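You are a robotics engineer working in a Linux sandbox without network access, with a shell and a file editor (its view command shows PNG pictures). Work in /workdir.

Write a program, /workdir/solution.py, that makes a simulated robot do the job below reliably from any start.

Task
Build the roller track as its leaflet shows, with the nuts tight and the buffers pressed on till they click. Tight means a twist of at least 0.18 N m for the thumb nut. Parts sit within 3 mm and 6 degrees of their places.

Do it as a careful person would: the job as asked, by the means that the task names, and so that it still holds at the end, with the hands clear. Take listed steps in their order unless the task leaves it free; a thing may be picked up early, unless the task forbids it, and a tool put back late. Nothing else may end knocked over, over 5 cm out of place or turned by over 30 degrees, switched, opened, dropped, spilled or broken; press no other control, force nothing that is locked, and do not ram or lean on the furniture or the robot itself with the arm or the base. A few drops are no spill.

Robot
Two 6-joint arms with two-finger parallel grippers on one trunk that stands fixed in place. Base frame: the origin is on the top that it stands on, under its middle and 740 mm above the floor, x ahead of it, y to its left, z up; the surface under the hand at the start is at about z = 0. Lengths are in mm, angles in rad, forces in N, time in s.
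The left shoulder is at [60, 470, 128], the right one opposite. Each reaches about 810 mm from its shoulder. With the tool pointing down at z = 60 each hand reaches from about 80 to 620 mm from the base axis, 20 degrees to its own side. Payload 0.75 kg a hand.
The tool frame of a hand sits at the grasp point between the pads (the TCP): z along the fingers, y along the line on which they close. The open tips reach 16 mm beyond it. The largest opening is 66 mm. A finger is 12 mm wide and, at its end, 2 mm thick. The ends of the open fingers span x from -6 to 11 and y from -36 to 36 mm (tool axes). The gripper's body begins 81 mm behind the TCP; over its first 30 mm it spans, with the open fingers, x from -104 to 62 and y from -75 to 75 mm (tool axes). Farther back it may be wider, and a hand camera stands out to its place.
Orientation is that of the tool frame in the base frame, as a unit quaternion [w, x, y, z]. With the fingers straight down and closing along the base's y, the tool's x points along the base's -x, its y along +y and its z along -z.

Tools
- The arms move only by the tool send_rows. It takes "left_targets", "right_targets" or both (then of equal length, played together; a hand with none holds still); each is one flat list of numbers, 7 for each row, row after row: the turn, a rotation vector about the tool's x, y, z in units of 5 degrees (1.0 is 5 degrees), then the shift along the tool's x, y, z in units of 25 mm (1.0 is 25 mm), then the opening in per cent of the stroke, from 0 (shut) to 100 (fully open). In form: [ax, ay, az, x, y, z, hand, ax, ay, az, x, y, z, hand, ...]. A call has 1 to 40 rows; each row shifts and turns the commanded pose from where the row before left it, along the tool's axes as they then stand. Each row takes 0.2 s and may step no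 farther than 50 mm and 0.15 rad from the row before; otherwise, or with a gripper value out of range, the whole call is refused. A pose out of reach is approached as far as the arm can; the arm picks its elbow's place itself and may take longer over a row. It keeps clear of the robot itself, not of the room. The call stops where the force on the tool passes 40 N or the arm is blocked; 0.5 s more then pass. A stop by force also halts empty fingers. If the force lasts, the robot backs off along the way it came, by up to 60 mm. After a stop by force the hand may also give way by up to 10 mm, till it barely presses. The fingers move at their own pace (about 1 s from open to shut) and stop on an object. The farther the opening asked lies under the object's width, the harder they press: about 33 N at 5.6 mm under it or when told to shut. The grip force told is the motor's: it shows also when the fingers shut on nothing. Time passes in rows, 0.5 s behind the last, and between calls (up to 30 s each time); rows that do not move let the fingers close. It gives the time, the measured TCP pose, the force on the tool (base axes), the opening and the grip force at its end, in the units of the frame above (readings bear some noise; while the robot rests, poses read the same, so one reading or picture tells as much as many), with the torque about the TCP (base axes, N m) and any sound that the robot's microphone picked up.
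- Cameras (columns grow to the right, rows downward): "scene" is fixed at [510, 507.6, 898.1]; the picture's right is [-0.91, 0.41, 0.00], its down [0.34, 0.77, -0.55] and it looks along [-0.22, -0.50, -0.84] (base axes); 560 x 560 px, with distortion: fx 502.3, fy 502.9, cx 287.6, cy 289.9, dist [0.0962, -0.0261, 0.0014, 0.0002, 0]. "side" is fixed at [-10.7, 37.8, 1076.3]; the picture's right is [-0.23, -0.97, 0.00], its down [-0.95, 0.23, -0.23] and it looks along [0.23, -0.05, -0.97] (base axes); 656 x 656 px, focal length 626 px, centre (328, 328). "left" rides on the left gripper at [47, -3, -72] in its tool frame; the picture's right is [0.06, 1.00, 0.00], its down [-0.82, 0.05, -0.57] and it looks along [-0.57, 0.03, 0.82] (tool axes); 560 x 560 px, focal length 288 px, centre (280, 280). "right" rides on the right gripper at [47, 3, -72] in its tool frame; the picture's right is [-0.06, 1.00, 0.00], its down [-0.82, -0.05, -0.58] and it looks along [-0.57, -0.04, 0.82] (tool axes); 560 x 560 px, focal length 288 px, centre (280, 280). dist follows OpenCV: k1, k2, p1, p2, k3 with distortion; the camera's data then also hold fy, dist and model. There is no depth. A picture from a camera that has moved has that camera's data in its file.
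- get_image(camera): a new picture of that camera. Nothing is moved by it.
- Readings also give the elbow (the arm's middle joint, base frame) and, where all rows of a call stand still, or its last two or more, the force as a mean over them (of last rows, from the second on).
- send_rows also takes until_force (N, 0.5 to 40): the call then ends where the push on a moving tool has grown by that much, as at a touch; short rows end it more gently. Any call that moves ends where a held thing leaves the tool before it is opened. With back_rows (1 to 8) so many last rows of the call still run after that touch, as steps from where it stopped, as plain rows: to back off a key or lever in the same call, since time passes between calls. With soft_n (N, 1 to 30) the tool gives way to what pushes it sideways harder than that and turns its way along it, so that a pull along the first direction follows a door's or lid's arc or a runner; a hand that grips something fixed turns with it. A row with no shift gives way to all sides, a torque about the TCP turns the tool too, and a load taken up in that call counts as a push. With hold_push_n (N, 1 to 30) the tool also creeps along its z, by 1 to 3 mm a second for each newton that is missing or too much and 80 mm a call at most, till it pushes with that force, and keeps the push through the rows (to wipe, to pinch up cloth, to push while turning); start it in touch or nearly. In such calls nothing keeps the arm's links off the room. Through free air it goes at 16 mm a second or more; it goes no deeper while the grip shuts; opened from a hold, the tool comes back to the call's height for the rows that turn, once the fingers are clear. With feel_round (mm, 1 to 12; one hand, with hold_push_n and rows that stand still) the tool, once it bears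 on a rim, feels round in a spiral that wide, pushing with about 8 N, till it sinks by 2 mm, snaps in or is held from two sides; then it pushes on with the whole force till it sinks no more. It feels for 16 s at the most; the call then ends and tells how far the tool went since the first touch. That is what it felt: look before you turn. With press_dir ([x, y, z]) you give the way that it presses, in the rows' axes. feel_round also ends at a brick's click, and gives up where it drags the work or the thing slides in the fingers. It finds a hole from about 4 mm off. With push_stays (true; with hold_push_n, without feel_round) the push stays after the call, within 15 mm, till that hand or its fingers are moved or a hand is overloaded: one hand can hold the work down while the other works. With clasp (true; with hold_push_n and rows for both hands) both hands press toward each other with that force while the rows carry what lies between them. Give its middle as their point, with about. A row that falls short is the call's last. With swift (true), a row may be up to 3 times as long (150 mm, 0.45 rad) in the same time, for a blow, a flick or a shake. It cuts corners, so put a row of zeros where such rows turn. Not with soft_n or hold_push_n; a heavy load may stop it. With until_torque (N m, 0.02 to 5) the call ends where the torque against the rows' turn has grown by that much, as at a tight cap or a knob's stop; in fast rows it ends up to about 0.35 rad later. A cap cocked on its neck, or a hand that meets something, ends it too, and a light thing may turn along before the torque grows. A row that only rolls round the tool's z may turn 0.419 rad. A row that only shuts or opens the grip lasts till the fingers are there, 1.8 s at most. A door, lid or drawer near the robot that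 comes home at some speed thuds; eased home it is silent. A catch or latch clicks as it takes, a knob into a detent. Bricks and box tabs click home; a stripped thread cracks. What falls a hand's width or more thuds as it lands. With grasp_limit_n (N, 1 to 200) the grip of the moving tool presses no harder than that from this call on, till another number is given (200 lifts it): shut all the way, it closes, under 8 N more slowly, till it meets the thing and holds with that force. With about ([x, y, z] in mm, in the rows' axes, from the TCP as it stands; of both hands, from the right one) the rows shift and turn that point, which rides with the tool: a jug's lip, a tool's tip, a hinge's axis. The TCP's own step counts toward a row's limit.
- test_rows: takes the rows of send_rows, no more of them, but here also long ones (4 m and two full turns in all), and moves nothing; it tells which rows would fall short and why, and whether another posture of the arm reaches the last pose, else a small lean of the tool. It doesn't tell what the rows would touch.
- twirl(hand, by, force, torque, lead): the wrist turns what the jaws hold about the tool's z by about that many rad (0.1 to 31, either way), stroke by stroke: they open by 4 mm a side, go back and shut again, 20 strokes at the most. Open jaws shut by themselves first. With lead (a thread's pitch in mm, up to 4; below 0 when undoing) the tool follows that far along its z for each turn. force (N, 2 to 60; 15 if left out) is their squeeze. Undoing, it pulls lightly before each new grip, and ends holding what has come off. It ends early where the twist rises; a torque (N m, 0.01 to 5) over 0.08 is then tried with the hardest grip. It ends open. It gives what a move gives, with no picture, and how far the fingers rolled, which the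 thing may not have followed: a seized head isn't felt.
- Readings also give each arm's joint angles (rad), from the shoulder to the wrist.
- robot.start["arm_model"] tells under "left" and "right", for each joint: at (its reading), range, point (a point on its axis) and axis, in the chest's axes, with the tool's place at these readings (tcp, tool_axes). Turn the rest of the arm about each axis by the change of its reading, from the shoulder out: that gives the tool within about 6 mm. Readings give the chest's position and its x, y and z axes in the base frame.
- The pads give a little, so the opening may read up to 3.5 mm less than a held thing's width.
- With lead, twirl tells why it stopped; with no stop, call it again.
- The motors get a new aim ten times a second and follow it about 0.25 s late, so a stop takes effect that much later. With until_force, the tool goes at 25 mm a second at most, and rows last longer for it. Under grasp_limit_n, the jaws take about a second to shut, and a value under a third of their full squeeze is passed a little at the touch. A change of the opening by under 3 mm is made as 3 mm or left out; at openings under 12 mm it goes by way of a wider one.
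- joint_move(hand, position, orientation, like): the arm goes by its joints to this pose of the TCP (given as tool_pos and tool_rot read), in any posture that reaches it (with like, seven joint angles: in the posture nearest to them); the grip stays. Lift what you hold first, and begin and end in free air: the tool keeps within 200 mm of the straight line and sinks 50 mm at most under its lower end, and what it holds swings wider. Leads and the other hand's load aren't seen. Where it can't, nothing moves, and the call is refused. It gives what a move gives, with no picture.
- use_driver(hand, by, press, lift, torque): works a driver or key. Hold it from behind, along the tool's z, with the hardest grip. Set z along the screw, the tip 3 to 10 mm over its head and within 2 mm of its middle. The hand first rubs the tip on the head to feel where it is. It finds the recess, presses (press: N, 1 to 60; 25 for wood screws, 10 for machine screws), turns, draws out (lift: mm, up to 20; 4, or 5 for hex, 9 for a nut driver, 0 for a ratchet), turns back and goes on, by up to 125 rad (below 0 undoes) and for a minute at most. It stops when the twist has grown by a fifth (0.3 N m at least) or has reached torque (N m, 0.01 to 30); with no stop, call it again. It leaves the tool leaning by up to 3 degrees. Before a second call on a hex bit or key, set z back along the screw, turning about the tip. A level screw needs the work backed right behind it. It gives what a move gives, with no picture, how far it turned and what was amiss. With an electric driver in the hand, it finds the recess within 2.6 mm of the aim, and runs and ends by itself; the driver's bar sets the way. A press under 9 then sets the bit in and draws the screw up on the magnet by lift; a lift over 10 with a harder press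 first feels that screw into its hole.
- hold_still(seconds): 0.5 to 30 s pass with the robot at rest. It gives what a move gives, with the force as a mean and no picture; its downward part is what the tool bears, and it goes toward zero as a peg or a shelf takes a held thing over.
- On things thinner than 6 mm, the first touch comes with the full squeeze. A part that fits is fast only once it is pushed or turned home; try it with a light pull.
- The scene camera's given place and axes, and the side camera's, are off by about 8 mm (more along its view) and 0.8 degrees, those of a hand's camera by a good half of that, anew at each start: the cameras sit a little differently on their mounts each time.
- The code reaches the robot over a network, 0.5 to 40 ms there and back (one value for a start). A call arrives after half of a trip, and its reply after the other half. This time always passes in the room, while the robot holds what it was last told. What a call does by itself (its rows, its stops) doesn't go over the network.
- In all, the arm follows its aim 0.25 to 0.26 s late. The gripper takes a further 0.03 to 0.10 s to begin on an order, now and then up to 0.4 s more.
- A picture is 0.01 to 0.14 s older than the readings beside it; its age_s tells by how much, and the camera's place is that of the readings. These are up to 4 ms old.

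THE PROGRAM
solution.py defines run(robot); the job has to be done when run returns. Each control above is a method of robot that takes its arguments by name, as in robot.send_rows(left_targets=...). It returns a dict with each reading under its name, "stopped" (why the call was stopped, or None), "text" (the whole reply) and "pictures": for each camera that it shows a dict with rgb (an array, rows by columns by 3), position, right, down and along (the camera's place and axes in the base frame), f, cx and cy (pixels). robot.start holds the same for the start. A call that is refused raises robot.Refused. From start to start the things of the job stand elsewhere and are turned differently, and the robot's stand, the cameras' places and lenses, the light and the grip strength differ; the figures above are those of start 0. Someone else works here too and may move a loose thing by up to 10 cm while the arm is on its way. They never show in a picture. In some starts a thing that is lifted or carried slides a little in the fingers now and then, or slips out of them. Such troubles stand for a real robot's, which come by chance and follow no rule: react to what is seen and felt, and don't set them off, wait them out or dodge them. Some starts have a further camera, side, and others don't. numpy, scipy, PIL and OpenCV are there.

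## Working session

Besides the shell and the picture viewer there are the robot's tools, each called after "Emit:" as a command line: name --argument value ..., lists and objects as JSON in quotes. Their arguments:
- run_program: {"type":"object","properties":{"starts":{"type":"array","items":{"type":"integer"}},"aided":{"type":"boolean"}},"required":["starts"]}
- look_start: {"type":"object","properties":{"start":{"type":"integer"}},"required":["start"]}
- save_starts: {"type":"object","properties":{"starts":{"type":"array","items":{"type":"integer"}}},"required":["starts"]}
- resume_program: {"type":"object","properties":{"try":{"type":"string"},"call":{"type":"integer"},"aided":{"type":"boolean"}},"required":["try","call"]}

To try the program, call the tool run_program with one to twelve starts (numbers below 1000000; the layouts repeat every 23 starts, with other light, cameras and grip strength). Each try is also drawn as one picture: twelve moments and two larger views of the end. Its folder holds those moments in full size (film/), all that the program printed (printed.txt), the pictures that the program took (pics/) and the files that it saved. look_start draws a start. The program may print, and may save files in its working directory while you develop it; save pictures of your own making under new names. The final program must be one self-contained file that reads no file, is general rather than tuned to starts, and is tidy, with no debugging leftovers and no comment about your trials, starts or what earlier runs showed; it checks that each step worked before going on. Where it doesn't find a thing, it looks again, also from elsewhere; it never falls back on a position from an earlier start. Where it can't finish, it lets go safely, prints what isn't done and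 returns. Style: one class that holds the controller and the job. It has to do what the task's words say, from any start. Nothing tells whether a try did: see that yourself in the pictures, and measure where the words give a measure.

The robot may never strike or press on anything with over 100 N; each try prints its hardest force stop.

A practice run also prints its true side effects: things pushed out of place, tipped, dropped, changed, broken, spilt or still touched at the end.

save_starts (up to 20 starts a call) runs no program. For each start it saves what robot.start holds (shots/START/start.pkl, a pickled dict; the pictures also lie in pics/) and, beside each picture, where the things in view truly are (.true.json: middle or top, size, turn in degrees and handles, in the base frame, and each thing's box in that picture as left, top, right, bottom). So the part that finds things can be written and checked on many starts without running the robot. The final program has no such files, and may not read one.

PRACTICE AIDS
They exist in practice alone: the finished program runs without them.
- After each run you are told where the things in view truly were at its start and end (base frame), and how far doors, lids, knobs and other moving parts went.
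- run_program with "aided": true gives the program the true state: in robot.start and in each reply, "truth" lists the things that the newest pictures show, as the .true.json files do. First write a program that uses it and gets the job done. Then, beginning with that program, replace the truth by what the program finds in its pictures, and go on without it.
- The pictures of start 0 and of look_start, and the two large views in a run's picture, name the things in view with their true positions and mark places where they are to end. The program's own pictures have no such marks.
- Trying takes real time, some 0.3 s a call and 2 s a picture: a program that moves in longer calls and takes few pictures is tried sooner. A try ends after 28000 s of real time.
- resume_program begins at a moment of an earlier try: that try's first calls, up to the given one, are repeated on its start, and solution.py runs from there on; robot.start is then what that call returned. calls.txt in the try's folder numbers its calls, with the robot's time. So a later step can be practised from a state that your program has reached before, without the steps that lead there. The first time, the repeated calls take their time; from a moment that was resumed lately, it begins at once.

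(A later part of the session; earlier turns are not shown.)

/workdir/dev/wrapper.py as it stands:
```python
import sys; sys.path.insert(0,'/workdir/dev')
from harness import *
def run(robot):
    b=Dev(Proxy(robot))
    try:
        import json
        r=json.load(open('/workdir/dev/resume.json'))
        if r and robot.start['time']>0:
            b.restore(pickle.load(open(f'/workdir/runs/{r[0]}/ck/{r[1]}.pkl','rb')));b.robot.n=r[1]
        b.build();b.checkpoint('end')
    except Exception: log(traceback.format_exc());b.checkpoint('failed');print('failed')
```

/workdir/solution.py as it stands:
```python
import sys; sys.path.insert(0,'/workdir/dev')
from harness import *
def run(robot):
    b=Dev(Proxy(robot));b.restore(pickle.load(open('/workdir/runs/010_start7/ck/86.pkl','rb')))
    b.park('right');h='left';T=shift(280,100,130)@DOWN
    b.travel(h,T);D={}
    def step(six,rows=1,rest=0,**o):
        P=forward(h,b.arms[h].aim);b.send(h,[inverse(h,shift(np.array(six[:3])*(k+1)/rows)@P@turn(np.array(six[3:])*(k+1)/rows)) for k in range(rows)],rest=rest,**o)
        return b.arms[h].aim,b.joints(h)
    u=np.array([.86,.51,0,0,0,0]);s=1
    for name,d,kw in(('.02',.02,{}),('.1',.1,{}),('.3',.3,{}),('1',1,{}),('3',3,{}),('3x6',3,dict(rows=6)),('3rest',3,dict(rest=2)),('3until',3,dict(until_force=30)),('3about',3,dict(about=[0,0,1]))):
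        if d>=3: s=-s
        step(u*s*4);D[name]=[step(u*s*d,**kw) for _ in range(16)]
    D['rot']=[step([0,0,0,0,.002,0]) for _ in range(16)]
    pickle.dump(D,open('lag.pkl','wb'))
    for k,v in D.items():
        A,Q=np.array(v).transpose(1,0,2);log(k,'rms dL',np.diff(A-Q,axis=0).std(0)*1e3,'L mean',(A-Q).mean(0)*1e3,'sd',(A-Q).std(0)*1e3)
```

```bash
cd /workdir && cp dev/wrapper.py solution.py && wc -l dev/src/*.py && cat dev/src/1_geometry.py dev/src/2_shapes.py
```

```text
  187 dev/src/1_geometry.py
  244 dev/src/2_shapes.py
  216 dev/src/3_vision.py
  203 dev/src/4_motion.py
  230 dev/src/5_finding.py
   85 dev/src/6_planning.py
  182 dev/src/7_job.py
    3 dev/src/9_end.py
 1350 total
"""Build the roller track in the leaflet's order: rollers, buffers, stop plate, rails, thumb nuts, flag.

The arms are first calibrated on pictures of the track's frame. Each part is then found by its colour, measured by
fitting its edges, carried by whichever arm reaches (with a stop on the way where one grip won't do), set in and
checked in a new picture. Lengths are in mm and angles in rad; a pose is a 4 x 4 matrix.
"""
import functools
import itertools
from types import SimpleNamespace as Record

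import cv2
import numpy as np
from numpy.linalg import inv, norm
from scipy.spatial.distance import cdist
from scipy.spatial.transform import Rotation

X, Y, Z = np.eye(3)
DEG = np.pi / 180


# ------------------------------------------------------------------------------------------------ rigid motions

def shift(*offset):
    pose = np.eye(4)
    pose[:3, 3] = np.ravel(offset)
    return pose


def turn(vector):
    pose = np.eye(4)
    pose[:3, :3] = cv2.Rodrigues(np.asarray(vector, float))[0]
    return pose


def twist(six):
    """The pose for a shift and a rotation vector."""
    return shift(six[:3]) @ turn(six[3:])


def untwist(pose):
    return np.r_[pose[:3, 3], Rotation.from_matrix(pose[:3, :3]).as_rotvec()]


def apply(pose, points):
    return np.asarray(points, float) @ pose[:3, :3].T + pose[:3, 3]


def adjoint(pose):
    """Carries a small twist from a pose's own axes into those of its parent."""
    out = np.kron(np.eye(2), pose[:3, :3])
    out[:3, 3:] = np.cross(pose[:3, 3], pose[:3, :3].T).T
    return out


def spread(sigmas, axes):
    """The covariance of a twist whose six standard deviations are given along other axes."""
    carry = adjoint(axes)
    return carry @ np.diag(np.square(sigmas)) @ carry.T


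def facing(pose):
    """A pose's rotation alone."""
    return shift(-pose[:3, 3]) @ pose


def upright(pose):
    """The pose on the table with the same place and heading."""
    return shift(*pose[:2, 3], 0) @ turn(Z * np.arctan2(pose[1, 0], pose[0, 0]))


def between(start, end, share):
    return shift((end[:3, 3] - start[:3, 3]) * share) @ start @ turn(untwist(inv(start) @ end)[3:] * share)


# ------------------------------------------------------------------------------------------------------ the arms

DOWN = np.diag([-1., 1, -1, 1])
SIDE = {"left": -1, "right": 1}
OTHER = {"left": "right", "right": "left"}
SHOULDER = {"left": np.array([60., 470, 128]), "right": np.array([60., -470, 128])}
UPPER_ARM, FOREARM, HAND = np.array([59.5, 0, 300]), 300., 199.7
JOINT_LOW = np.array([-2.9, -1.7, 0.55, -2.9, 0.25, -2.97])
JOINT_HIGH = np.array([2.9, 1.17, 2.95, 2.9, 2.13, 2.97])
RAISED = np.array([0, -0.05, 1.55, 0, 1.65, 0])
PLAY = np.array([2.6, 14, 7, 1.6, 3.5, 3]) * 1e-3      # how far friction lets each joint trail its aim
SAG = np.array([0, -4, -1, 0, 0, 0]) * 1e-3            # the middle of that play
STROKE = 66.
PAD = np.array([4., 0, 8])                             # the middle of the pads, in the tool's axes
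CAMERA = {"left": shift(50.5, -2, -78) @ turn(np.array([-28, -26.5, 83.5]) * DEG),
          "right": shift(51.5, 3, -77.5) @ turn(np.array([-26.8, -28.8, 90.5]) * DEG)}


def chain(hand, joints):
    """The tool's pose at these joint angles, with each joint's axis and a point on it."""
    side = SIDE[hand]
    pose, axes, points = shift(SHOULDER[hand]), [], []
    for axis, angle, link in zip((side * Z, Y, Y, side * Z, Y, side * Z), joints,
                                 (0 * Z, UPPER_ARM, FOREARM * Z, 0 * Z, 0 * Z, HAND * Z)):
        axes.append(pose[:3, :3] @ axis)
        points.append(pose[:3, 3])
        pose = pose @ turn(axis * angle) @ shift(link)
    return pose, np.array(axes), np.array(points)


def forward(hand, joints):
    return chain(hand, joints)[0]


def jacobian(hand, joints, point=(0, 0, 0)):
    pose, axes, points = chain(hand, joints)
    return np.vstack([np.cross(axes, apply(pose, point) - points).T, axes.T])


def inverse(hand, pose):
    """The joint angles for a pose, elbow up; out of reach the arm comes out stretched."""
    side, upper = SIDE[hand], norm(UPPER_ARM)
    wrist = pose[:3, 3] - pose[:3, 2] * HAND - SHOULDER[hand]
    heading, kink = np.arctan2(wrist[1], wrist[0]), np.arctan2(UPPER_ARM[0], UPPER_ARM[2])
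    bend = np.arccos(min(1, max(-1, (wrist @ wrist - upper ** 2 - FOREARM ** 2) / (2 * upper * FOREARM))))
    lean = (np.arctan2(np.hypot(*wrist[:2]), wrist[2])
            - np.arctan2(FOREARM * np.sin(bend), upper + FOREARM * np.cos(bend)))
    rest = turn(-Y * (lean + bend)) @ turn(-Z * heading) @ pose
    return np.array([side * heading, lean - kink, bend + kink, side * np.arctan2(rest[1, 2], rest[0, 2]),
                     np.arctan2(np.hypot(*rest[:2, 2]), rest[2, 2]), side * np.arctan2(rest[2, 1], -rest[2, 0])])


def joint_room(joints):
    """How far the joints are from the nearest end of their working range."""
    return min((joints - JOINT_LOW).min(), (JOINT_HIGH - joints).min())


@functools.lru_cache(None)
def gripper_balls(gap):
    """Balls (x, y, z, radius) in the tool's axes that cover the gripper; those of its body include a margin."""
    balls = []
    for z in (16, 12, 8, 3, -3, -10, -18, -27, -37, -46, -55, -64):
        back, front, inner, outer = (np.interp(-z, (-16, 37, 52, 73), ends) for ends in
                                     ((-1.5, -22, -29, -23), (9, 20, 27, 25), (0, 5.5, 7, 7), (2.4, 25, 31, 32)))
        balls += [(x, side * (gap / 2 + y), z, (16 - z) / 20) for side in (1, -1) for y in (inner, outer)
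                  for x in np.linspace(back, front, 3 if z > -5 else 5)]
    balls += [(x, y, -87, 20) for x in (-18, 14) for y in np.linspace(-60, 60, 7)]
    balls += [(55, 0, -85, 16), (36, 0, -86, 10), (-50, 0, -122, 18), (-12, 0, -120, 36), (-10, 0, -160, 45)]
    balls += [(x, y, z, 20) for x, z in ((-78, -118), (-100, -106), (-104, -122)) for y in (-14, 14)]
    return np.array(balls + [(0, 0, -HAND, 48)])


def finger_outline(gap):
    """Sharp edges of the two fingers, by which a hand's camera finds its own place."""
    lines = []
    for side in (1, -1):
        front, back, root, low, high = (np.array((x, side * (gap / 2 + y), z)) for x, y, z in (
            (9, -0.05, 15.5), (-1.43, -0.1, 15.97), (-26.14, 6.82, -51.7), (8.54, 2.26, 14.8), (19.03, 24.84, -37)))
        lines += [(front, back, 8), (back, root, 40),
                  (low + (high - low) * 0.03, low + (high - low) * (0.9 if gap > 45 else 0.7), 30)]
    return solid(lines)


def finger_hulls(gap):
    """Corners of convex pieces that hide what lies behind the fingers."""
    blade = [(9, 0, 16), (-1.5, 0, 16), (9, 2.4, 16), (-1.5, 2.4, 16),
             (-27, 6.8, -52), (-27, 30, -52), (19.5, 25, -37), (18.5, 5.5, -37)]
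    root = [(x, y, z) for x, z in ((19, -37), (25, -42), (28, -52), (24, -78), (-22, -78), (-26, -55))
            for y in (6.5, 33)]
    return [(np.array(piece) + Y * gap / 2) * (1, side, 1) for piece in (blade, root) for side in (1, -1)]


def apart(balls, others):
    """The least distance between two sets of balls."""
    return (cdist(balls[:, :3], others[:, :3]) - balls[:, 3:] - others[:, 3]).min()


def sweep(start, end):
    """Postures from one to another, all joints turning evenly, about a centimetre apart."""
    return np.linspace(start, end, int(norm((end - start) * (550, 550, 400, 200, 200, 150)) / 10) + 2)


def paced(hand, postures):
    """The postures of a leg at which rows end: gently at both ends, and within a row's limits."""
    poses = [forward(hand, joints) for joints in postures]
    steps = [untwist(inv(one) @ two) for one, two in zip(poses, poses[1:])]
    rows = np.cumsum([0] + [max(norm(step[:3]) / 40, norm(step[3:]) / 0.135, 1e-6) for step in steps])
    if rows[-1] < 0.01:
        return []
    marks = np.cumsum([0.5] + [1] * int(rows[-1]) + [0.5, 0.2])
    return np.transpose([np.interp(marks / marks[-1] * rows[-1], rows, angles) for angles in np.transpose(postures)])


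# -------------------------------------------------------------------------------------------------------- shapes

def solid(lines=(), rings=(), boxes=(), drums=()):
    """A shape: edges to look for in pictures, and the boxes and drums that it fills.

    A line is (from, to, points), a ring (axis, middle, radius, points), a box two opposite corners and a drum
    (axis, middle, radius, half length, points on each line of its outline). An axis is 0, 1 or 2.
    """
    points, ways = [np.zeros((0, 3))], [np.zeros((0, 3))]
    for start, end, count in lines:
        way = np.subtract(end, start)
        points.append(start + np.outer(np.arange(1, count + 1) / (count + 1), way))
        ways.append(np.tile(way / norm(way), (count, 1)))
    for axis, middle, radius, count in rings:
        angles, plane = np.arange(count) * 2 * np.pi / count, np.delete(np.eye(3), axis, 0)
        points.append(middle + radius * np.c_[np.cos(angles), np.sin(angles)] @ plane)
        ways.append(np.c_[-np.sin(angles), np.cos(angles)] @ plane)
    boxes = np.sort(np.reshape(boxes, (-1, 2, 3)).astype(float), 1)
    corners = [*boxes.reshape(-1, 3), np.zeros(3)]
    for axis, middle, radius, half, _ in drums:
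        size = np.where(np.arange(3) == axis, half, radius)
        corners += [middle - size, middle + size]
    return Record(points=np.vstack(points), ways=np.vstack(ways), boxes=boxes, drums=drums,
                  low=np.min(corners, 0), high=np.max(corners, 0))


def box_lines(low, high, counts):
    """The twelve edges of a box, with so many points on those along x, y and z."""
    lines = []
    for corner in itertools.product(*zip(low, high)):
        lines += [(corner, np.where(np.arange(3) == axis, high, corner), counts[axis])
                  for axis in range(3) if corner[axis] == low[axis]]
    return lines


def distance(shape, points, far=90.):
    """How far points (in the shape's axes) lie outside it; values above far are lower bounds."""
    def outside(excess):
        return norm(np.maximum(excess, 0), axis=-1) + np.minimum(excess.max(-1), 0)

    out = outside(np.maximum(shape.low - points, points - shape.high))
    near = out < far
    if near.any():
        points = points[near]
        gaps = [outside(np.maximum(shape.boxes[:, :1] - points, points - shape.boxes[:, 1:]))]
        for axis, middle, radius, half, _ in shape.drums:
            offset = points - middle
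            gaps.append(outside(np.c_[norm(np.delete(offset, axis, 1), axis=1) - radius, abs(offset[:, axis]) - half]))
        out[near] = np.vstack(gaps).min(0)
    return out


def hidden(shape, points, eye, grow):
    """Which points the shape, grown by so much, hides from the eye."""
    rays = eye - points
    rays[abs(rays) < 1e-9] = 1e-9
    first = (shape.boxes[:, 0] - grow - points[:, None]) / rays[:, None]
    last = (shape.boxes[:, 1] + grow - points[:, None]) / rays[:, None]
    out = (np.minimum(first, last).max(2).clip(0) < np.maximum(first, last).min(2).clip(None, 1)).any(1)
    for axis, middle, radius, half, _ in shape.drums:
        offset = points - middle
        across, way = np.delete(offset, axis, 1), np.delete(rays, axis, 1)
        length = (way ** 2).sum(1)
        nearest = -(across * way).sum(1) / length
        chord = np.sqrt((nearest ** 2 - ((across ** 2).sum(1) - (radius + grow) ** 2) / length).clip(0))
        ends = np.sort([(end * (half + grow) - offset[:, axis]) / rays[:, axis] for end in (-1, 1)], 0)
        out |= np.maximum(ends[0], nearest - chord).clip(0) < np.minimum(ends[1], nearest + chord).clip(None, 1)
    return out


# The frame's axes: x toward the buffer end, the flag's socket at +y, z up from the table.
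FRAME_TOP = 49.8
NOTCHES = 86.6 - 46.04 * np.arange(6)
BRAKE_NOTCHES = (0, 3)
STUDS = [(x, y) for y in (78, -78) for x in (63.57, -120.56)]
PINS = [(131.63, 32), (131.63, -32)]
PLATE_SLOT = 154.69
SOCKET = ((117.5, 72.4, FRAME_TOP), (137.85, 85.8, 71.6))


def frame_shape():
    end, top = 168.5, FRAME_TOP
    lines, rings, boxes, drums = box_lines(*SOCKET, (4, 4, 4)), [], [SOCKET], []
    cuts = [(x, 5.7, 4.37, 39.2) for x in NOTCHES[::-1]] + [(PLATE_SLOT, 4.7, 3.24, 16.5)]
    for side in (1, -1):
        inner, joint, outer = side * 65, side * 76, side * 87
        lines += [((-end, y, z), (end, y, z), count) for y, z, count in ((outer, top, 60), (outer, 0, 12))]
        for x in (end, -end):
            lines += [((x, outer, top), (x, inner, top), 8)] + [((x, y, 0), (x, y, top), 5) for y in (inner, outer)]
        boxes.append(((-end, joint, 0), (end, outer, top)))
        x = -end
        for middle, mouth, half, floor in cuts:
            lines += [((x, inner, top), (middle - mouth, inner, top), 8),
                      ((middle - half, inner, floor), (middle + half, inner, floor), 2)]
            for wall in (-1, 1):
                lines += [((middle + wall * mouth, inner, top), (middle + wall * mouth, joint, top), 3),
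                          ((middle + wall * half, inner, floor), (middle + wall * half, inner, top - 3), 2)]
            boxes += [((x, inner, 0), (middle - mouth, joint, top)),
                      ((middle - mouth, inner, 0), (middle + mouth, joint, floor))]
            x = middle + mouth
        lines.append(((x, inner, top), (end, inner, top), 2))
        boxes.append(((x, inner, 0), (end, joint, top)))
    for places, foot, tip, radius in ((STUDS, top, 76, 2.97), (PINS, 31.4, 47.9, 2.85)):
        drums += [(2, (x, y, (foot + tip - 1.5) / 2), 3.92, (tip - 1.5 - foot) / 2, 6) for x, y in places]
        rings += [(2, (x, y, tip), radius, 10) for x, y in places]
    for near, far, height in ((148.5, 114.9, 31.4), (16.3, -23.3, 19.5), (-123.8, -163.4, 19.5)):
        boxes.append(((near, -65, 0), (far, 65, height)))
        lines += [((x, -65, height), (x, 65, height), 25) for x in (near, far)]
        lines += [((near, y, height), (far, y, height), 8) for y in (-65, 65)]
    return solid(lines, rings, boxes, drums)


def roller_shape():
    rings = [(0, side * x * X, radius, count) for side in (1, -1)
             for x, radius, count in ((59.4, 13.8, 24), (62.9, 12.3, 16))]
    return solid(rings=rings, drums=[(0, 0 * X, 14, 59.4, 20), (0, 0 * X, 12.3, 62.9, 0), (0, 0 * X, 4, 74.5, 0)])


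def rail_shape():
    box = (-136, -11, -9), (136, 11, 9)
    return solid(box_lines(*box, (30, 6, 3)), [(2, (x, 0, 9), 4.5, 12) for x in (-92.07, 92.07)], [box])


def plate_shape():
    lines = [((-71, y, z), (71, y, z), 20) for y in (-3, 3) for z in (-39, 39)]
    lines += [((x, y, -35), (x, y, 35), 12) for y in (-3, 3) for x in (-75, 75)]
    return solid(lines, boxes=[((-75, -3, -39), (75, 3, 39))])


def flag_shape():
    head, stem = ((-23, -2.5, 16), (23, 2.5, 60)), ((-6, -2.5, -60), (6, 2.5, 16))
    return solid(box_lines(*head, (10, 1, 8)) + box_lines(*stem, (2, 0, 12)), boxes=[head, stem])


def nut_shape():
    return solid(rings=[(2, 9 * Z, 13.2, 24), (2, -5 * Z, 13.2, 16), (2, 9 * Z, 4.25, 20)],
                 drums=[(2, 2 * Z, 13.2, 7, 3), (2, 0 * Z, 8, 9, 0)])


def buffer_shape():
    return solid(rings=[(2, -20 * Z, 11, 32), (2, 19.6 * Z, 9.2, 32)],
                 drums=[(2, -1.3 * Z, 11, 18.7, 10), (2, 0 * Z, 9.2, 19.6, 0)])


def grid(*ranges):
    return np.array(list(itertools.product(*ranges)), float)


def spins(axis, count):
    return [turn(axis * 2 * np.pi * k / count) for k in range(count)]


def roller_kind(colour, count):
    return Record(
        shape=roller_shape(), colour=colour, count=count, width=28, play=9, lift=26, depth=12,
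        skin=grid(range(-50, 51, 10), [0], [0]),
        balls=np.r_[grid(range(-50, 51, 10), [0], [0], [14]), grid((-70, 70), [0], [0], [4])],
        alike=[flip @ spin for flip in spins(Z, 2) for spin in spins(X, 48)],
        holds=[(0, 0, 4, 7, 0)], tilts=(0, 12, 24),
        rests=[(np.eye(4), 22, (120, 28), (22,))], falls=[(np.eye(4), 14, (120, 28), (14,))])


# For each kind of part, in axes at its middle:
#   width, play  what the fingers close on, and how much wider they open to go round it
#   lift, depth  how far above its place it is free to travel, and how far it goes into its place
#   skin, balls  points that show its colour, and balls that cover it
#   alike        turns that leave it looking the same
#   holds, tilts which point (x, z) may be held at which point (x, z) of the tool at what cost, and at what angles
#   rests        how it may lie: turn, height, size of its outline from above, heights at which it fills that outline
KINDS = {
    "steel roller": roller_kind("grey", 4),
    "brake roller": roller_kind("orange", 2),
    "buffer": Record(
        shape=buffer_shape(), colour="black", count=2, width=22, play=10, lift=30, depth=16.5,
        skin=grid([-4, 4], [-4, 4], [-14, 0, 14]), balls=grid([0], [0], (-9, 0, 9), [12]),
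        alike=spins(Z, 24), holds=[(0, 7, 4, 10, 0), (0, 0, 4, 13, 1.5)], tilts=(0, 15, 30, 38, 45, 52, 60, 75, 90, 105, 120),
        rests=[(turn(Y * way * 90 * DEG), 11, (40, 22), (11,)) for way in (1, -1)],
        falls=[(flip, 20, (22, 22), (4, 36)) for flip in spins(Y, 2)]),
    "stop plate": Record(
        shape=plate_shape(), colour="red", count=1, width=6, play=16, lift=45, depth=33.5,
        skin=grid(range(-66, 67, 12), [0], (-10, 10, 30)), balls=grid(range(-70, 71, 14), [0], range(-35, 36, 14), [4]),
        alike=spins(Z, 2), holds=[(0, 26, 4, 8, 0), (-30, 28, 4, 8, 0.6), (30, 28, 4, 8, 0.6)], tilts=(0, 15, 30, 42),
        rests=[(np.eye(4), 45, (150, 6), (30, 80))], falls=[]),
    "rail": Record(
        shape=rail_shape(), colour="yellow", count=2, width=22, play=11, lift=36, depth=26.2,
        skin=grid(range(-130, 131, 20), (-6, 6), [8]), balls=grid(range(-126, 127, 14), [0], [2], [11]),
        alike=spins(Z, 2), holds=[(0, 3, 4, 8, 0), (0, 4, 4, 10, 0.5)], tilts=(0, 10, 20, 30, 40),
        rests=[(np.eye(4), 9, (272, 22), (2, 17))], falls=[]),
    "thumb nut": Record(
        shape=nut_shape(), colour="yellow", count=4, width=26.5, play=11, lift=16, depth=2,
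        skin=grid((-7, 7), (-7, 7), (3, 8)), balls=grid([0], [0], [4], [13]),
        alike=spins(Z, 24), holds=[(0, 3.5, 0, 8, 0)], tilts=(0, 12, 24, 36),
        rests=[(np.eye(4), 9, (26, 26), (6, 17))], falls=[]),
    "flag": Record(
        shape=flag_shape(), colour="blue", count=1, width=5, play=16, lift=32, depth=21.8,
        skin=np.r_[grid((-19, 19), [0], (20, 32, 44, 56)), grid([0], [0], range(-30, 15, 10))],
        balls=np.r_[grid((-18, 0, 18), [0], (21, 38, 55), [6]), grid([0], [0], range(-54, 15, 10), [6])],
        alike=spins(Z, 2), holds=[(0, 40, 4, 8, 0), (0, 2, 4, 8, 0.3)], tilts=(0, 15, 30, 45, 55),
        rests=[(np.eye(4), 66, (46, 5), (86, 122))], falls=[]),
}
FRAME = frame_shape()
ACROSS = turn(Z * 90 * DEG)
SLOTS = [shift(x, 0, 43.2) @ ACROSS for x in NOTCHES]
STEPS = {"steel roller": [slot for number, slot in enumerate(SLOTS) if number not in BRAKE_NOTCHES],
         "brake roller": [SLOTS[number] for number in BRAKE_NOTCHES],
         "buffer": [shift(*pin, 51.4) for pin in PINS],
         "stop plate": [shift(PLATE_SLOT, 0, 55.5) @ ACROSS],
         "rail": [shift(-28.5, y, 58.8) for y in (78, -78)],
         "thumb nut": [shift(*stud, 76.8) for stud in STUDS],
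         "flag": [shift(127.7, 79.1, 109.8)]}
LEAFLET = solid(box_lines((0, -215, 0), (1, 215, 305), (0, 40, 30)), boxes=[((0, -215, 0), (4, 215, 305))])
LEAFLET_LEAN = turn(Y * 28.6 * DEG)
TRAY = solid(boxes=[((-81, -135, 0), (81, 135, 6)), ((65, -135, 0), (81, 135, 26)), ((-65, -135, 0), (-81, 135, 26))])
HOLDERS = {"stop plate": solid(boxes=[((-50, -28, -45), (50, 28, -23)), ((-90, -28, -45), (90, 28, -39))]),
           "flag": solid(boxes=[((-13, -9.5, -66), (13, 9.5, -40)), ((-20, -28, -66), (20, 28, -60))])}
ROBOT = solid(drums=[(2, (0, 0, 30), 48, 30, 0), (2, (-8, 0, 130), 32, 130, 0), (2, (-25, 0, 400), 35, 200, 0)]
              + [(2, (60, y, half), radius, half, 0) for y in (470, -470) for radius, half in ((111, 6), (70, 60))])


STANDOFF = shift(0, 0, -60)      # from a grip back to where the hand looks at the part
NUDGES = [(0, 0), (0, 0), (1.3, 0), (-1.3, 0), (0, 1.3), (0, -1.3)]
STOPOVER = 3.                    # what changing hands or grips costs in a plan


def carried(pose, balls):
    return np.c_[apply(pose, balls[:, :3]), balls[:, 3]]


@functools.lru_cache(None)
def grips(name):
    """The ways to hold a kind of part: its pose in the tool's axes, and a cost."""
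    kind, found = KINDS[name], []
    body = gripper_balls(0)[gripper_balls(0)[:, 2] < -70]
    tilts = sorted({way * tilt for tilt in kind.tilts for way in (1, -1)})
    for (x, z, pad_x, pad_z, cost), tilt in itertools.product(kind.holds, tilts):
        grip = shift(pad_x, 0, pad_z) @ DOWN @ turn(Y * tilt * DEG) @ shift(-x, 0, -z)
        if apart(body, carried(grip, kind.balls)) > 0:
            found.append((grip, cost))
    return found


def walls(right, ahead):
    return solid(boxes=[((-500, right - 200, 0), (1000, right, 900)), ((ahead, -900, 0), (ahead + 200, 900, 900))])
```

```bash
cd /workdir && cat dev/src/3_vision.py dev/src/4_motion.py
```

```text
# -------------------------------------------------------------------------------------------------------- vision

def make_view(picture, camera, gap, wood):
    """Prepare a hand camera's picture, given the camera's pose on the tool, the fingers' gap and the table's hue."""
    rgb = picture["rgb"].astype(np.float32)
    level = np.median(rgb[::8, ::8].sum(2)) / 3 + 10
    soft = cv2.GaussianBlur(np.log(rgb + 0.25 * level), (0, 0), 0.7)
    dx, dy = cv2.Sobel(soft, -1, 1, 0) / 8, cv2.Sobel(soft, -1, 0, 1) / 8
    tensor = np.dstack([(dx * dx - dy * dy).sum(2), 2 * (dx * dy).sum(2), (dx * dx + dy * dy).sum(2)])
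    tensor = cv2.GaussianBlur(tensor, (0, 0), 0.9)
    view = Record(image=cv2.GaussianBlur(rgb / level, (0, 0), 0.6), slopes=tensor[..., :2] / (tensor[..., 2:] + 9e-4),
                  focal=picture["f"], centre=np.array([picture["cx"], picture["cy"]]) - 0.5)
    view.wood, view.colours = colours(rgb, wood)
    gripper = np.zeros(rgb.shape[:2], np.uint8)
    gripper[-35:] = 1
    for hull in finger_hulls(gap) if gap is not None else ():
        cv2.fillConvexPoly(gripper, cv2.convexHull(project(view, apply(inv(camera), hull)).astype(np.int32)), 1)
    view.free = cv2.dilate(gripper, np.ones((7, 7), np.uint8)) == 0
    return view


def colours(rgb, wood):
    """The hue of the table's wood, found anew if it is None, and a mask for each colour, judged against it."""
    red, green, blue = np.log(cv2.GaussianBlur(rgb, (0, 0), 0.8) + 3).transpose(2, 0, 1)
    red, blue = red - green, blue - green
    if wood is None:
        brown = (abs(red - 0.25) < 0.2) & (abs(blue + 0.42) < 0.25) & (green > 3.6)
        wood = [np.median(plane[brown]) for plane in (red, green, blue)] if brown.mean() > 0.05 else (0.22, 4.4, -0.35)
    red, light, blue = red - wood[0], green - wood[1], blue - wood[2]
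    cool = blue - red
    return wood, {"yellow": (blue < -0.38) & (red < 0.18 - 0.2 * blue), "orange": (blue < -0.3) & (red > 0.3),
                  "red": (red > 0.5) & (blue > -0.4), "blue": cool > 1.15, "slate": (cool > 0.5) & (light > -1.3),
                  "black": (light < -0.75) & (cool > 0.2), "grey": (cool > 0.27) & (cool < 1) & (light > -0.75),
                  "white": (cool > 0.27) & (cool < 0.85) & (light > -0.25),
                  "wood": (abs(cool) < 0.2) & (abs(red) < 0.12) & (light > -0.9)}


def project(view, points):
    return points[..., :2] / np.maximum(points[..., 2:], 1e-3) * view.focal + view.centre


def sample(image, pixels, border=cv2.BORDER_CONSTANT):
    return cv2.remap(image, pixels.astype(np.float32), None, cv2.INTER_LINEAR, borderMode=border)


def lookup(mask, pixels):
    """A mask's values at pixels; False at the picture's border and beyond."""
    index = np.rint(pixels.clip(0, len(mask) - 1)).astype(int)
    return mask[index[..., 1], index[..., 0]] & (index.min(-1) >= 3) & (index.max(-1) < len(mask) - 3)


def in_sight(view, points, others):
    """Which points, in the camera's axes, are in the picture and hidden neither by the fingers nor by others."""
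    seen = (points[:, 2] > 15) & lookup(view.free, project(view, points))
    for shape, pose in others:
        back = inv(pose)
        seen[seen] = ~hidden(shape, apply(back, points[seen]), back[:3, 3], 0.8)
    return seen


def visible_edges(view, shape, pose, others):
    """The edge points that show when the shape has this pose in the camera's axes, with their pixels, their
    normals in the picture and how a twist of the shape moves them along those normals."""
    eye = inv(pose)[:3, 3]
    points, ways = [shape.points], [shape.ways]
    for axis, middle, radius, half, count in shape.drums:
        along = np.eye(3)[axis]
        toward = (eye - middle) * (1 - along)
        near = min(radius / norm(toward), 1)
        toward = toward / norm(toward)
        for side in (1, -1) if count else ():
            rim = middle + radius * (near * toward + side * np.sqrt(1 - near ** 2) * np.cross(along, toward))
            points.append(rim + np.outer(np.linspace(-half, half, count + 2)[1:-1], along))
            ways.append(np.tile(along, (count, 1)))
    points, ways = np.vstack(points), np.vstack(ways)
    placed = apply(pose, points)
    pixels = project(view, placed)
    tangents = project(view, apply(pose, points + 0.1 * ways)) - pixels
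    lengths = norm(tangents, axis=1)
    keep = lengths * placed[:, 2] > 0.025 * view.focal
    keep[keep] = in_sight(view, placed[keep], others)
    keep[keep] = ~hidden(shape, points[keep], eye, -0.25)
    points, placed, normals = points[keep], placed[keep], tangents[keep, ::-1] * (1, -1) / lengths[keep, None]
    pull = np.c_[normals, -(normals * placed[:, :2]).sum(1) / placed[:, 2]] * view.focal / placed[:, 2:] @ pose[:3, :3]
    return Record(points=points, pixels=pixels[keep], normals=normals, motion=np.c_[pull, np.cross(points, pull)])


def edge_offsets(view, edges, reach):
    """Along each normal, where the three strongest edges of the picture lie and how much they count."""
    steps = np.arange(-reach - 1.5, reach + 1.6, 0.5)
    pixels = edges.pixels[:, None] + steps[:, None] * edges.normals[:, None]
    along = edges.normals[:, None, ::-1] * (1, -1)
    profile = sum(sample(view.image, pixels + along * k, cv2.BORDER_REPLICATE) for k in (-1, 0, 1)) / 3
    change = norm(profile[:, 2:] - profile[:, :-2], axis=2)
    before, here, after = change[:, :-2], change[:, 1:-1], change[:, 2:]
    peak = (here > before) & (here >= after) & lookup(view.free, pixels[:, 2:-2])
    offsets = steps[2:-2] + peak * 0.25 * (before - after) / np.minimum(before - 2 * here + after, -1e-9)
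    strength = peak * here / (norm(profile[:, 2:-2], axis=2) + 0.4)
    best = np.argsort(-strength, 1)[:, :3]
    strength, offsets = np.take_along_axis(strength, best, 1), np.take_along_axis(offsets, best, 1)
    return offsets, strength ** 2 / (strength ** 2 + 0.025 ** 2) * np.sqrt(strength / (strength[:, :1] + 1e-9))


def refine(view, shape, guess, doubt, start, others=(), rounds=((5, 2.5), (3, 1.2), (2, 0.7))):
    """Pull a shape's edges from a start onto those of the picture, held by a guess with the covariance doubt."""
    fit, hold = Record(pose=start, score=0., count=0, information=np.zeros((6, 6))), inv(doubt)
    for reach, width in rounds:
        edges = visible_edges(view, shape, fit.pose, others)
        if len(edges.points) < 6:
            return Record(pose=start, score=0., count=0, information=np.zeros((6, 6)))
        offsets, strength = edge_offsets(view, edges, reach)
        step, drift, scale = np.zeros(6), untwist(inv(guess) @ fit.pose), max(width, 1) ** -2
        for _ in range(6):
            weights = strength * np.exp(-0.5 * ((offsets - (edges.motion @ step)[:, None]) / width) ** 2)
            weights = weights / (weights.sum(1, keepdims=True) + 0.25) * scale
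            information = (edges.motion.T * weights.sum(1)) @ edges.motion
            step = np.linalg.solve(information + hold, edges.motion.T @ (weights * offsets).sum(1) - hold @ drift)
        score = (strength * np.exp(-0.5 * (offsets - (edges.motion @ step)[:, None]) ** 2)).max(1).mean()
        fit = Record(pose=fit.pose @ twist(step), score=score, count=len(edges.points), information=information)
    return fit


def locate(view, shape, guess, doubt, others=(), tries=1500):
    """The best fit of a shape near a guess: a random search on the directions of edges, then refinement."""
    edges, random = visible_edges(view, shape, guess, others), np.random.default_rng(0)
    if len(edges.points) < 6:
        return refine(view, shape, guess, doubt, guess, others)
    chosen = random.permutation(len(edges.points))[:240]
    across, down = edges.normals[chosen].T
    wanted, root = np.c_[across ** 2 - down ** 2, 2 * across * down].astype(np.float32), np.linalg.cholesky(doubt)
    variances, axes = np.linalg.eigh(2 * root.T @ edges.motion.T @ edges.motion @ root / len(edges.points))
    reach, root, slopes = np.sqrt(variances.clip(1e-9)), root @ axes, view.slopes * view.free[..., None]

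    def merit(trials, blur):
        twists = trials.reshape(-1, 6) @ root.T
        turned = edges.points[chosen] @ Rotation.from_rotvec(twists[:, 3:]).as_matrix().transpose(0, 2, 1)
        found = sample(cv2.GaussianBlur(slopes, (0, 0), blur), project(view, apply(guess, turned + twists[:, None, :3])))
        return (found * wanted).sum(2).mean(1).reshape(trials.shape[:-1]) * np.exp(-(trials ** 2).sum(-1) / 150)

    blur = float(np.clip(reach.max() / 5, 1, 4))
    trials = random.normal(size=(tries, 6))
    trials, best = trials[np.argsort(-merit(trials, blur))], []
    while len(trials) and len(best) < 20:
        best.append(trials[0])
        trials = trials[norm((trials - trials[0]) * reach, axis=1) > 1.5 * blur]
    best = np.array(best)
    for width in np.maximum(blur * np.array([1, 0.8, 0.6, 0.5, 0.3, 0.3]), 0.7):
        trials = best[:, None] + random.normal(size=(len(best), 40, 6)) * np.minimum(0.5, 0.7 * width / reach)
        trials[:, 0] = best
        merits = merit(trials, width)
        best = trials[np.arange(len(best)), merits.argmax(1)][np.argsort(-merits.max(1))[:max(3, len(best) * 3 // 4)]]
    fits = [refine(view, shape, guess, doubt, guess @ twist(root @ trial), others) for trial in (np.zeros(6), *best)]
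    return max(fits, key=lambda fit: fit.score * min(fit.count, len(edges.points) * 0.8)
               * np.exp(-norm(np.linalg.solve(root, untwist(inv(guess) @ fit.pose))) ** 2 / 300))


def colour_share(view, kind, pose, others):
    """The share of a part's visible skin that has its colour, at this pose in the camera's axes."""
    points = apply(pose, kind.skin)
    points = points[in_sight(view, points, others)]
    return lookup(view.colours[kind.colour], project(view, points)).mean() if len(points) > 1 else 0.


MAP_CORNER, MAP_STEP = np.array([-80., -760]), 2.
MAP = np.stack(np.meshgrid(np.arange(440), np.arange(640)), -1) * MAP_STEP + MAP_CORNER


def from_above(view, colour, heights):
    """Maps of the table: where something of this colour may stand at all these heights, and what the view covers."""
    filled = covered = cv2.circle(np.zeros(MAP.shape[:2], np.uint8),
                                  ((view.pose[:2, 3] - MAP_CORNER) / MAP_STEP).astype(int).tolist(),
                                  int(1.5 * view.pose[2, 3] / MAP_STEP), 1, -1) > 0
    lens = np.c_[np.eye(3, 2) * view.focal, [*view.centre, 1]] @ inv(view.pose)[:3]
    masks = np.dstack([view.colours[colour], view.free]).astype(np.float32)
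    for height in heights:
        plane = lens @ np.c_[np.eye(4, 2) * MAP_STEP, [*MAP_CORNER, height, 1]]
        seen = cv2.warpPerspective(masks, plane, MAP.shape[1::-1], flags=cv2.INTER_LINEAR | cv2.WARP_INVERSE_MAP)
        filled, covered = filled & (seen[..., 0] > 0.4), covered & (seen[..., 1] > 0.9)
    return filled & covered, covered


def blobs(filled, size):
    """Poses on the table for the patches of a map that could be all or most of an outline of this size."""
    poses = []
    filled = cv2.morphologyEx(filled.astype(np.uint8), cv2.MORPH_OPEN, np.ones((1 + size[1] // 14 * 2,) * 2, np.uint8)
                              ) if size[0] > 100 else filled.astype(np.uint8)
    for contour in cv2.findContours(filled, cv2.RETR_EXTERNAL, cv2.CHAIN_APPROX_SIMPLE)[0]:
        middle, sides, angle = cv2.minAreaRect(contour)
        width, length = (np.sort(sides) + 1) * MAP_STEP
        if 0.55 * size[0] < length < 1.15 * size[0] + 12 and 0.4 * size[1] < width < 1.5 * size[1] + 8:
            heading = turn(Z * (angle + 90 * (sides[0] < sides[1])) * DEG)
            pose, missing = shift(*(MAP_CORNER + np.array(middle) * MAP_STEP), 0) @ heading, (size[0] - length) / 2
            poses += [pose @ shift(x, 0, 0) for x in ((-missing, missing) if missing > 8 else (0,))]
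    return poses


def frame_guesses(view, count=4):
    """Where the frame may be, from its three slate crossbars with bare wood between them."""
    slate, wood = (from_above(view, colour, (20,))[0][::2, ::2].astype(np.float32) for colour in ("slate", "wood"))
    step, found = 2 * MAP_STEP, []
    x, y = np.meshgrid(*[np.arange(-46, 47) * step] * 2)
    for angle in np.arange(0, 180, 4) * DEG:
        along, across = x * np.cos(angle) + y * np.sin(angle), y * np.cos(angle) - x * np.sin(angle)
        inside = (abs(across) < 62) & (abs(along) < 156)
        bars = inside & ((abs(along) < 18) | (abs(along) > 120))
        match = cv2.filter2D(slate - wood, -1, (2. * bars - 1. * (inside & ~bars)).astype(np.float32),
                             borderType=cv2.BORDER_CONSTANT)
        _, best, _, place = cv2.minMaxLoc(match)
        found.append((best, shift(*(MAP_CORNER + np.array(place) * step), 0) @ turn(Z * angle)))
    poses = []
    for _, pose in sorted(found, key=lambda entry: -entry[0]):
        if all(norm(pose[:, 3] - other[:, 3]) > 25 or abs(pose[:, 0] @ other[:, 0]) < 0.98 for other in poses):
            poses.append(pose)
    return [pose @ flip @ shift(4.7, 0, 0) for pose in poses[:count] for flip in spins(Z, 2)]


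# ------------------------------------------------------------------------------------------------------- the job

class TrackBuilder:
    """Drives both arms and does the job. A step that goes wrong raises RuntimeError and is tried anew."""

    def __init__(self, robot):
        self.robot, self.reading = robot, robot.start
        self.arms = {hand: Record(aim=self.joints(hand), slack=np.zeros(6), gap=STROKE, load=None, wood=None,
                                  mount=CAMERA[hand], mount_doubt=np.diag([4, 4, 4, 0.015, 0.015, 0.015]) ** 2)
                     for hand in SIDE}
        self.errors = np.zeros(39)
        self.frame, self.parts = None, []
        self.fixtures = {"robot": (ROBOT, np.eye(4)), "walls": (walls(-550, 690), np.eye(4)),
                         "leaflet": (solid(boxes=[((0, -400, 0), (4, 250, 305))]), shift(500, 0, 0) @ LEAFLET_LEAN),
                         "unseen": (solid(boxes=[((-100, -800, 0), (800, 800, 128))]), np.eye(4))}
        self.adopt(self.errors)

    # ---- where the arms are

    def joints(self, hand):
        """The joint angles as read, made finer with the pose that is read beside them."""
        joints = np.delete(self.reading[hand + "_joint angles"], 2)
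        pose, weights = forward(hand, joints), np.repeat([1 / 0.15, 1 / 0.0012], 3)
        read = Rotation.from_quat(np.roll(self.reading[hand + "_tool_rot"], -1))
        miss = np.r_[self.reading[hand + "_tool_pos"] - pose[:3, 3],
                     (read * Rotation.from_matrix(pose[:3, :3].T)).as_rotvec()]
        effect = jacobian(hand, joints) * weights[:, None]
        return joints + np.linalg.solve(effect.T @ effect + np.eye(6) / 0.0007 ** 2, effect.T @ (miss * weights))

    def model(self, hand, errors):
        """An arm's joint offsets, its camera's pose on the tool and the error of its stand."""
        own, foot = errors[:36].reshape(2, 18)[int(hand == "right")], shift(SHOULDER[hand] - 48 * Z)
        return own[:6], twist(own[6:12]) @ self.arms[hand].mount, foot @ twist(own[12:]) @ inv(foot)

    def adopt(self, errors):
        self.errors = errors
        for hand, arm in self.arms.items():
            arm.offsets, arm.camera, arm.stand = self.model(hand, errors)

    def tool(self, hand, joints=None):
        """Where the tool truly is, now or at these joint readings."""
        arm = self.arms[hand]
        return arm.stand @ forward(hand, (self.joints(hand) if joints is None else joints) + arm.offsets)

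    def posture(self, hand, pose):
        """The joint readings at which the tool truly has this pose."""
        return inverse(hand, inv(self.arms[hand].stand) @ pose) - self.arms[hand].offsets

    def room(self, hand, pose):
        """How far a pose is within reach, as an angle; below zero it is out of reach."""
        joints = self.posture(hand, pose)
        return min(joint_room(joints), joint_room(joints + self.arms[hand].offsets) + 0.05)

    # ---- what is in the way

    def things(self, *without):
        """Shapes and poses of all that stands on the table."""
        lying = [part for part in self.parts if part.hand is None and all(part is not other for other in without)]
        return ([(FRAME, self.frame)] * (self.frame is not None) + list(self.fixtures.values())
                + [(part.kind.shape, self.place(part)) for part in lying]
                + [part.holder for part in self.parts if part.holder])

    def place(self, part):
        if part.hand:
            return self.tool(part.hand) @ part.grip
        return part.pose if part.seat is None else self.frame @ part.seat

    def body(self, hand, joints, gap, load=None):
        """Balls that cover the gripper, the forearm and a load, in the base frame."""
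        balls = gripper_balls(round(gap))
        if load is not None:
            balls = np.r_[balls, carried(load.grip, load.kind.balls)]
        pose, _, points = chain(hand, joints + self.arms[hand].offsets)
        forearm = np.c_[np.linspace(points[3], points[2], 6)[1:], [42] * 5]
        return np.r_[carried(self.arms[hand].stand @ pose, balls), forearm]

    def gauge(self, hand, gap, load=None, without=(), alone=False):
        """A function that tells how far a posture keeps from the table, the things on it and the other arm."""
        things = [(shape, inv(pose)) for shape, pose in self.things(*without)]
        other = self.body(OTHER[hand], self.joints(OTHER[hand]), self.reading[OTHER[hand] + "_grip_width"])

        def clearance(joints):
            balls = self.body(hand, joints, gap, load)
            elbow = chain(hand, joints)[2][2]
            upper_arm = np.c_[np.linspace(SHOULDER[hand], elbow, 6)[:4], [50] * 4]
            gaps = [balls[:, 2]] + [distance(shape, apply(back, balls[:, :3])) for shape, back in things]
            return min((np.min(gaps, 0) - balls[:, 3]).min(), apart(balls[:-5], upper_arm),
                       np.inf if alone else apart(balls, other))

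        return clearance

    # ---- moving

    def call(self, control, **arguments):
        self.reading = getattr(self.robot, control)(**arguments)
        return self.reading["stopped"]

    def send(self, hand, aims, gap=None, rest=0, **options):
        """Aim the joints at these angles, a row for each, then rest for some rows. Tells why it stopped, if it did."""
        arm = self.arms[hand]
        arm.gap = arm.gap if gap is None else min(gap, STROKE)
        aims = [arm.aim, *aims]
        poses = [forward(hand, aim) for aim in aims]
        steps = [untwist(inv(one) @ two) for one, two in zip(poses, poses[1:])] + [np.zeros(6)] * rest
        rows = np.array([[*step[3:] / (5 * DEG), *step[:3] / 25, arm.gap / STROKE * 100] for step in steps])
        for change in np.diff(aims, axis=0):
            arm.slack = np.clip(arm.slack + change / PLAY, -1, 1)
        arm.aim = aims[-1]
        for piece in np.array_split(rows, -(-len(rows) // 40)):
            stopped = self.call("send_rows", **{hand + "_targets": piece.ravel().tolist()}, **options)
            if stopped or "out of reach" in self.reading["text"]:
                arm.aim, arm.slack = self.joints(hand), np.zeros(6)
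                return stopped or "out of reach"
        return None

    def resync(self, hand):
        """Make the robot's aim the pose that it reads, after a control that has moved the aim by itself."""
        try:
            self.call("joint_move", hand=hand, position=self.reading[hand + "_tool_pos"],
                      orientation=self.reading[hand + "_tool_rot"], like=self.reading[hand + "_joint angles"])
        except self.robot.Refused:
            pass
        self.arms[hand].aim, self.arms[hand].slack = self.joints(hand), np.zeros(6)

    def line(self, hand, start, end, step=10.):
        """Postures along the straight way between two poses, without the first."""
        way = untwist(inv(start) @ end)
        count = int(max(norm(way[:3]), 250 * norm(way[3:])) / step) + 1
        return [self.posture(hand, between(start, end, k / count)) for k in range(1, count + 1)]

    def move(self, hand, target, point=PAD, step=15., gap=None, **options):
        """Take a point of the tool precisely to its place at a pose nearby.

        Each joint is led by the lag that friction gives it. Where a stiff joint would have to turn back by a
        hair, it stays, and the wrist makes up for it.
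        """
        arm, now = self.arms[hand], self.joints(hand)
        path = np.array(self.line(hand, self.tool(hand), target, step))
        need = path[-1] - now
        free = (abs(need) > np.where(need * arm.slack > 0.9 * abs(need), 0.001, 0.002 + PLAY / 4)) | (np.arange(6) > 2)
        effect = jacobian(hand, now, point) * np.array([1, 1, 0.3, 60, 60, 60])[:, None]
        extra = -need * ~free
        extra[free] = np.linalg.lstsq(effect[:, free], -effect @ extra, rcond=1e-3)[0]
        way = np.sign(need + extra) * (abs(need + extra) > 0.0007)
        lag = np.clip(arm.aim - now + abs(way) * (way - arm.slack) * PLAY * 0.8,
                      SAG - PLAY - 0.012, SAG + PLAY + 0.012)
        aims = [now, *(path + extra)] + lag
        aims = [*aims[1:-1], 0.25 * aims[-2] + 0.75 * aims[-1], aims[-1]] if abs(need).max() > 0.012 else aims[-1:]
        stopped = self.send(hand, aims, gap, **options)
        if stopped and "until_force" not in options:
            raise RuntimeError(f"the {hand} arm was stopped: {stopped}")
        return apply(target, point) - apply(self.tool(hand), point)

    def route(self, hand, target, gap, load):
        """Legs of postures that lead to a pose clear of everything, or None."""
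        clearance = self.gauge(hand, gap, load)

        def exits(joints):
            pose, ways = self.tool(hand, joints), [[[joints]]]
            raised = np.r_[joints[0], RAISED[1:5], joints[5]]
            for lift in (20, 45, 80, 120):
                for end in (shift(Z * lift) @ pose, pose @ shift(Z * -lift))[:1 + (load is None)]:
                    leg = [joints, *self.line(hand, pose, end)]
                    if min(map(joint_room, leg)) > -0.03:
                        ways.append([leg])
            return ways + [[*way, sweep(way[0][-1], way[0][-1] + share * (raised - way[0][-1]))]
                           for way in ways[:3] for share in (0.3, 0.6, 1)]

        def clear(path, first, last):
            index = 0
            while index < len(path):
                spare = clearance(path[index]) - min(15, first + 2 * index - 2.5, last + 2 * (len(path) - index) - 4.5)
                if spare < 0:
                    return False
                index += 1 + int(spare / 15)
            return True

        start, goal = self.joints(hand), self.posture(hand, target)
        first, last = clearance(start), clearance(goal)
        outs = [way for way in exits(start) if clear(np.vstack(way), first, np.inf)]
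        ins = [way for way in exits(goal) if clear(np.vstack(way), last, np.inf)]
        routes = [[*out, sweep(out[-1][-1], back[-1][-1]), *[leg[::-1] for leg in back[::-1]]]
                  for out in outs for back in ins]
        routes.sort(key=lambda legs: sum(map(len, legs)))
        return next((legs for legs in routes if clear(np.vstack(legs), first, last)), None)

    def travel(self, hand, target, gap=None):
        """Go to a pose by a way that is clear."""
        arm = self.arms[hand]
        width = arm.load.kind.width if arm.load else max(arm.gap, gap or 0)
        legs = self.route(hand, target, width, arm.load)
        if legs is None:
            raise RuntimeError(f"the {hand} arm has no clear way")
        aims = [aim + SAG for leg in legs for aim in paced(hand, leg)]
        stopped = self.send(hand, [legs[0][0] + SAG, *aims], gap)
        if stopped:
            raise RuntimeError(f"the {hand} arm was stopped: {stopped}")

    def park(self, hand):
        resting = np.r_[0.15, RAISED[1:]]
        if abs(self.joints(hand) - resting).max() > 0.1:
            self.travel(hand, self.tool(hand, resting))
```

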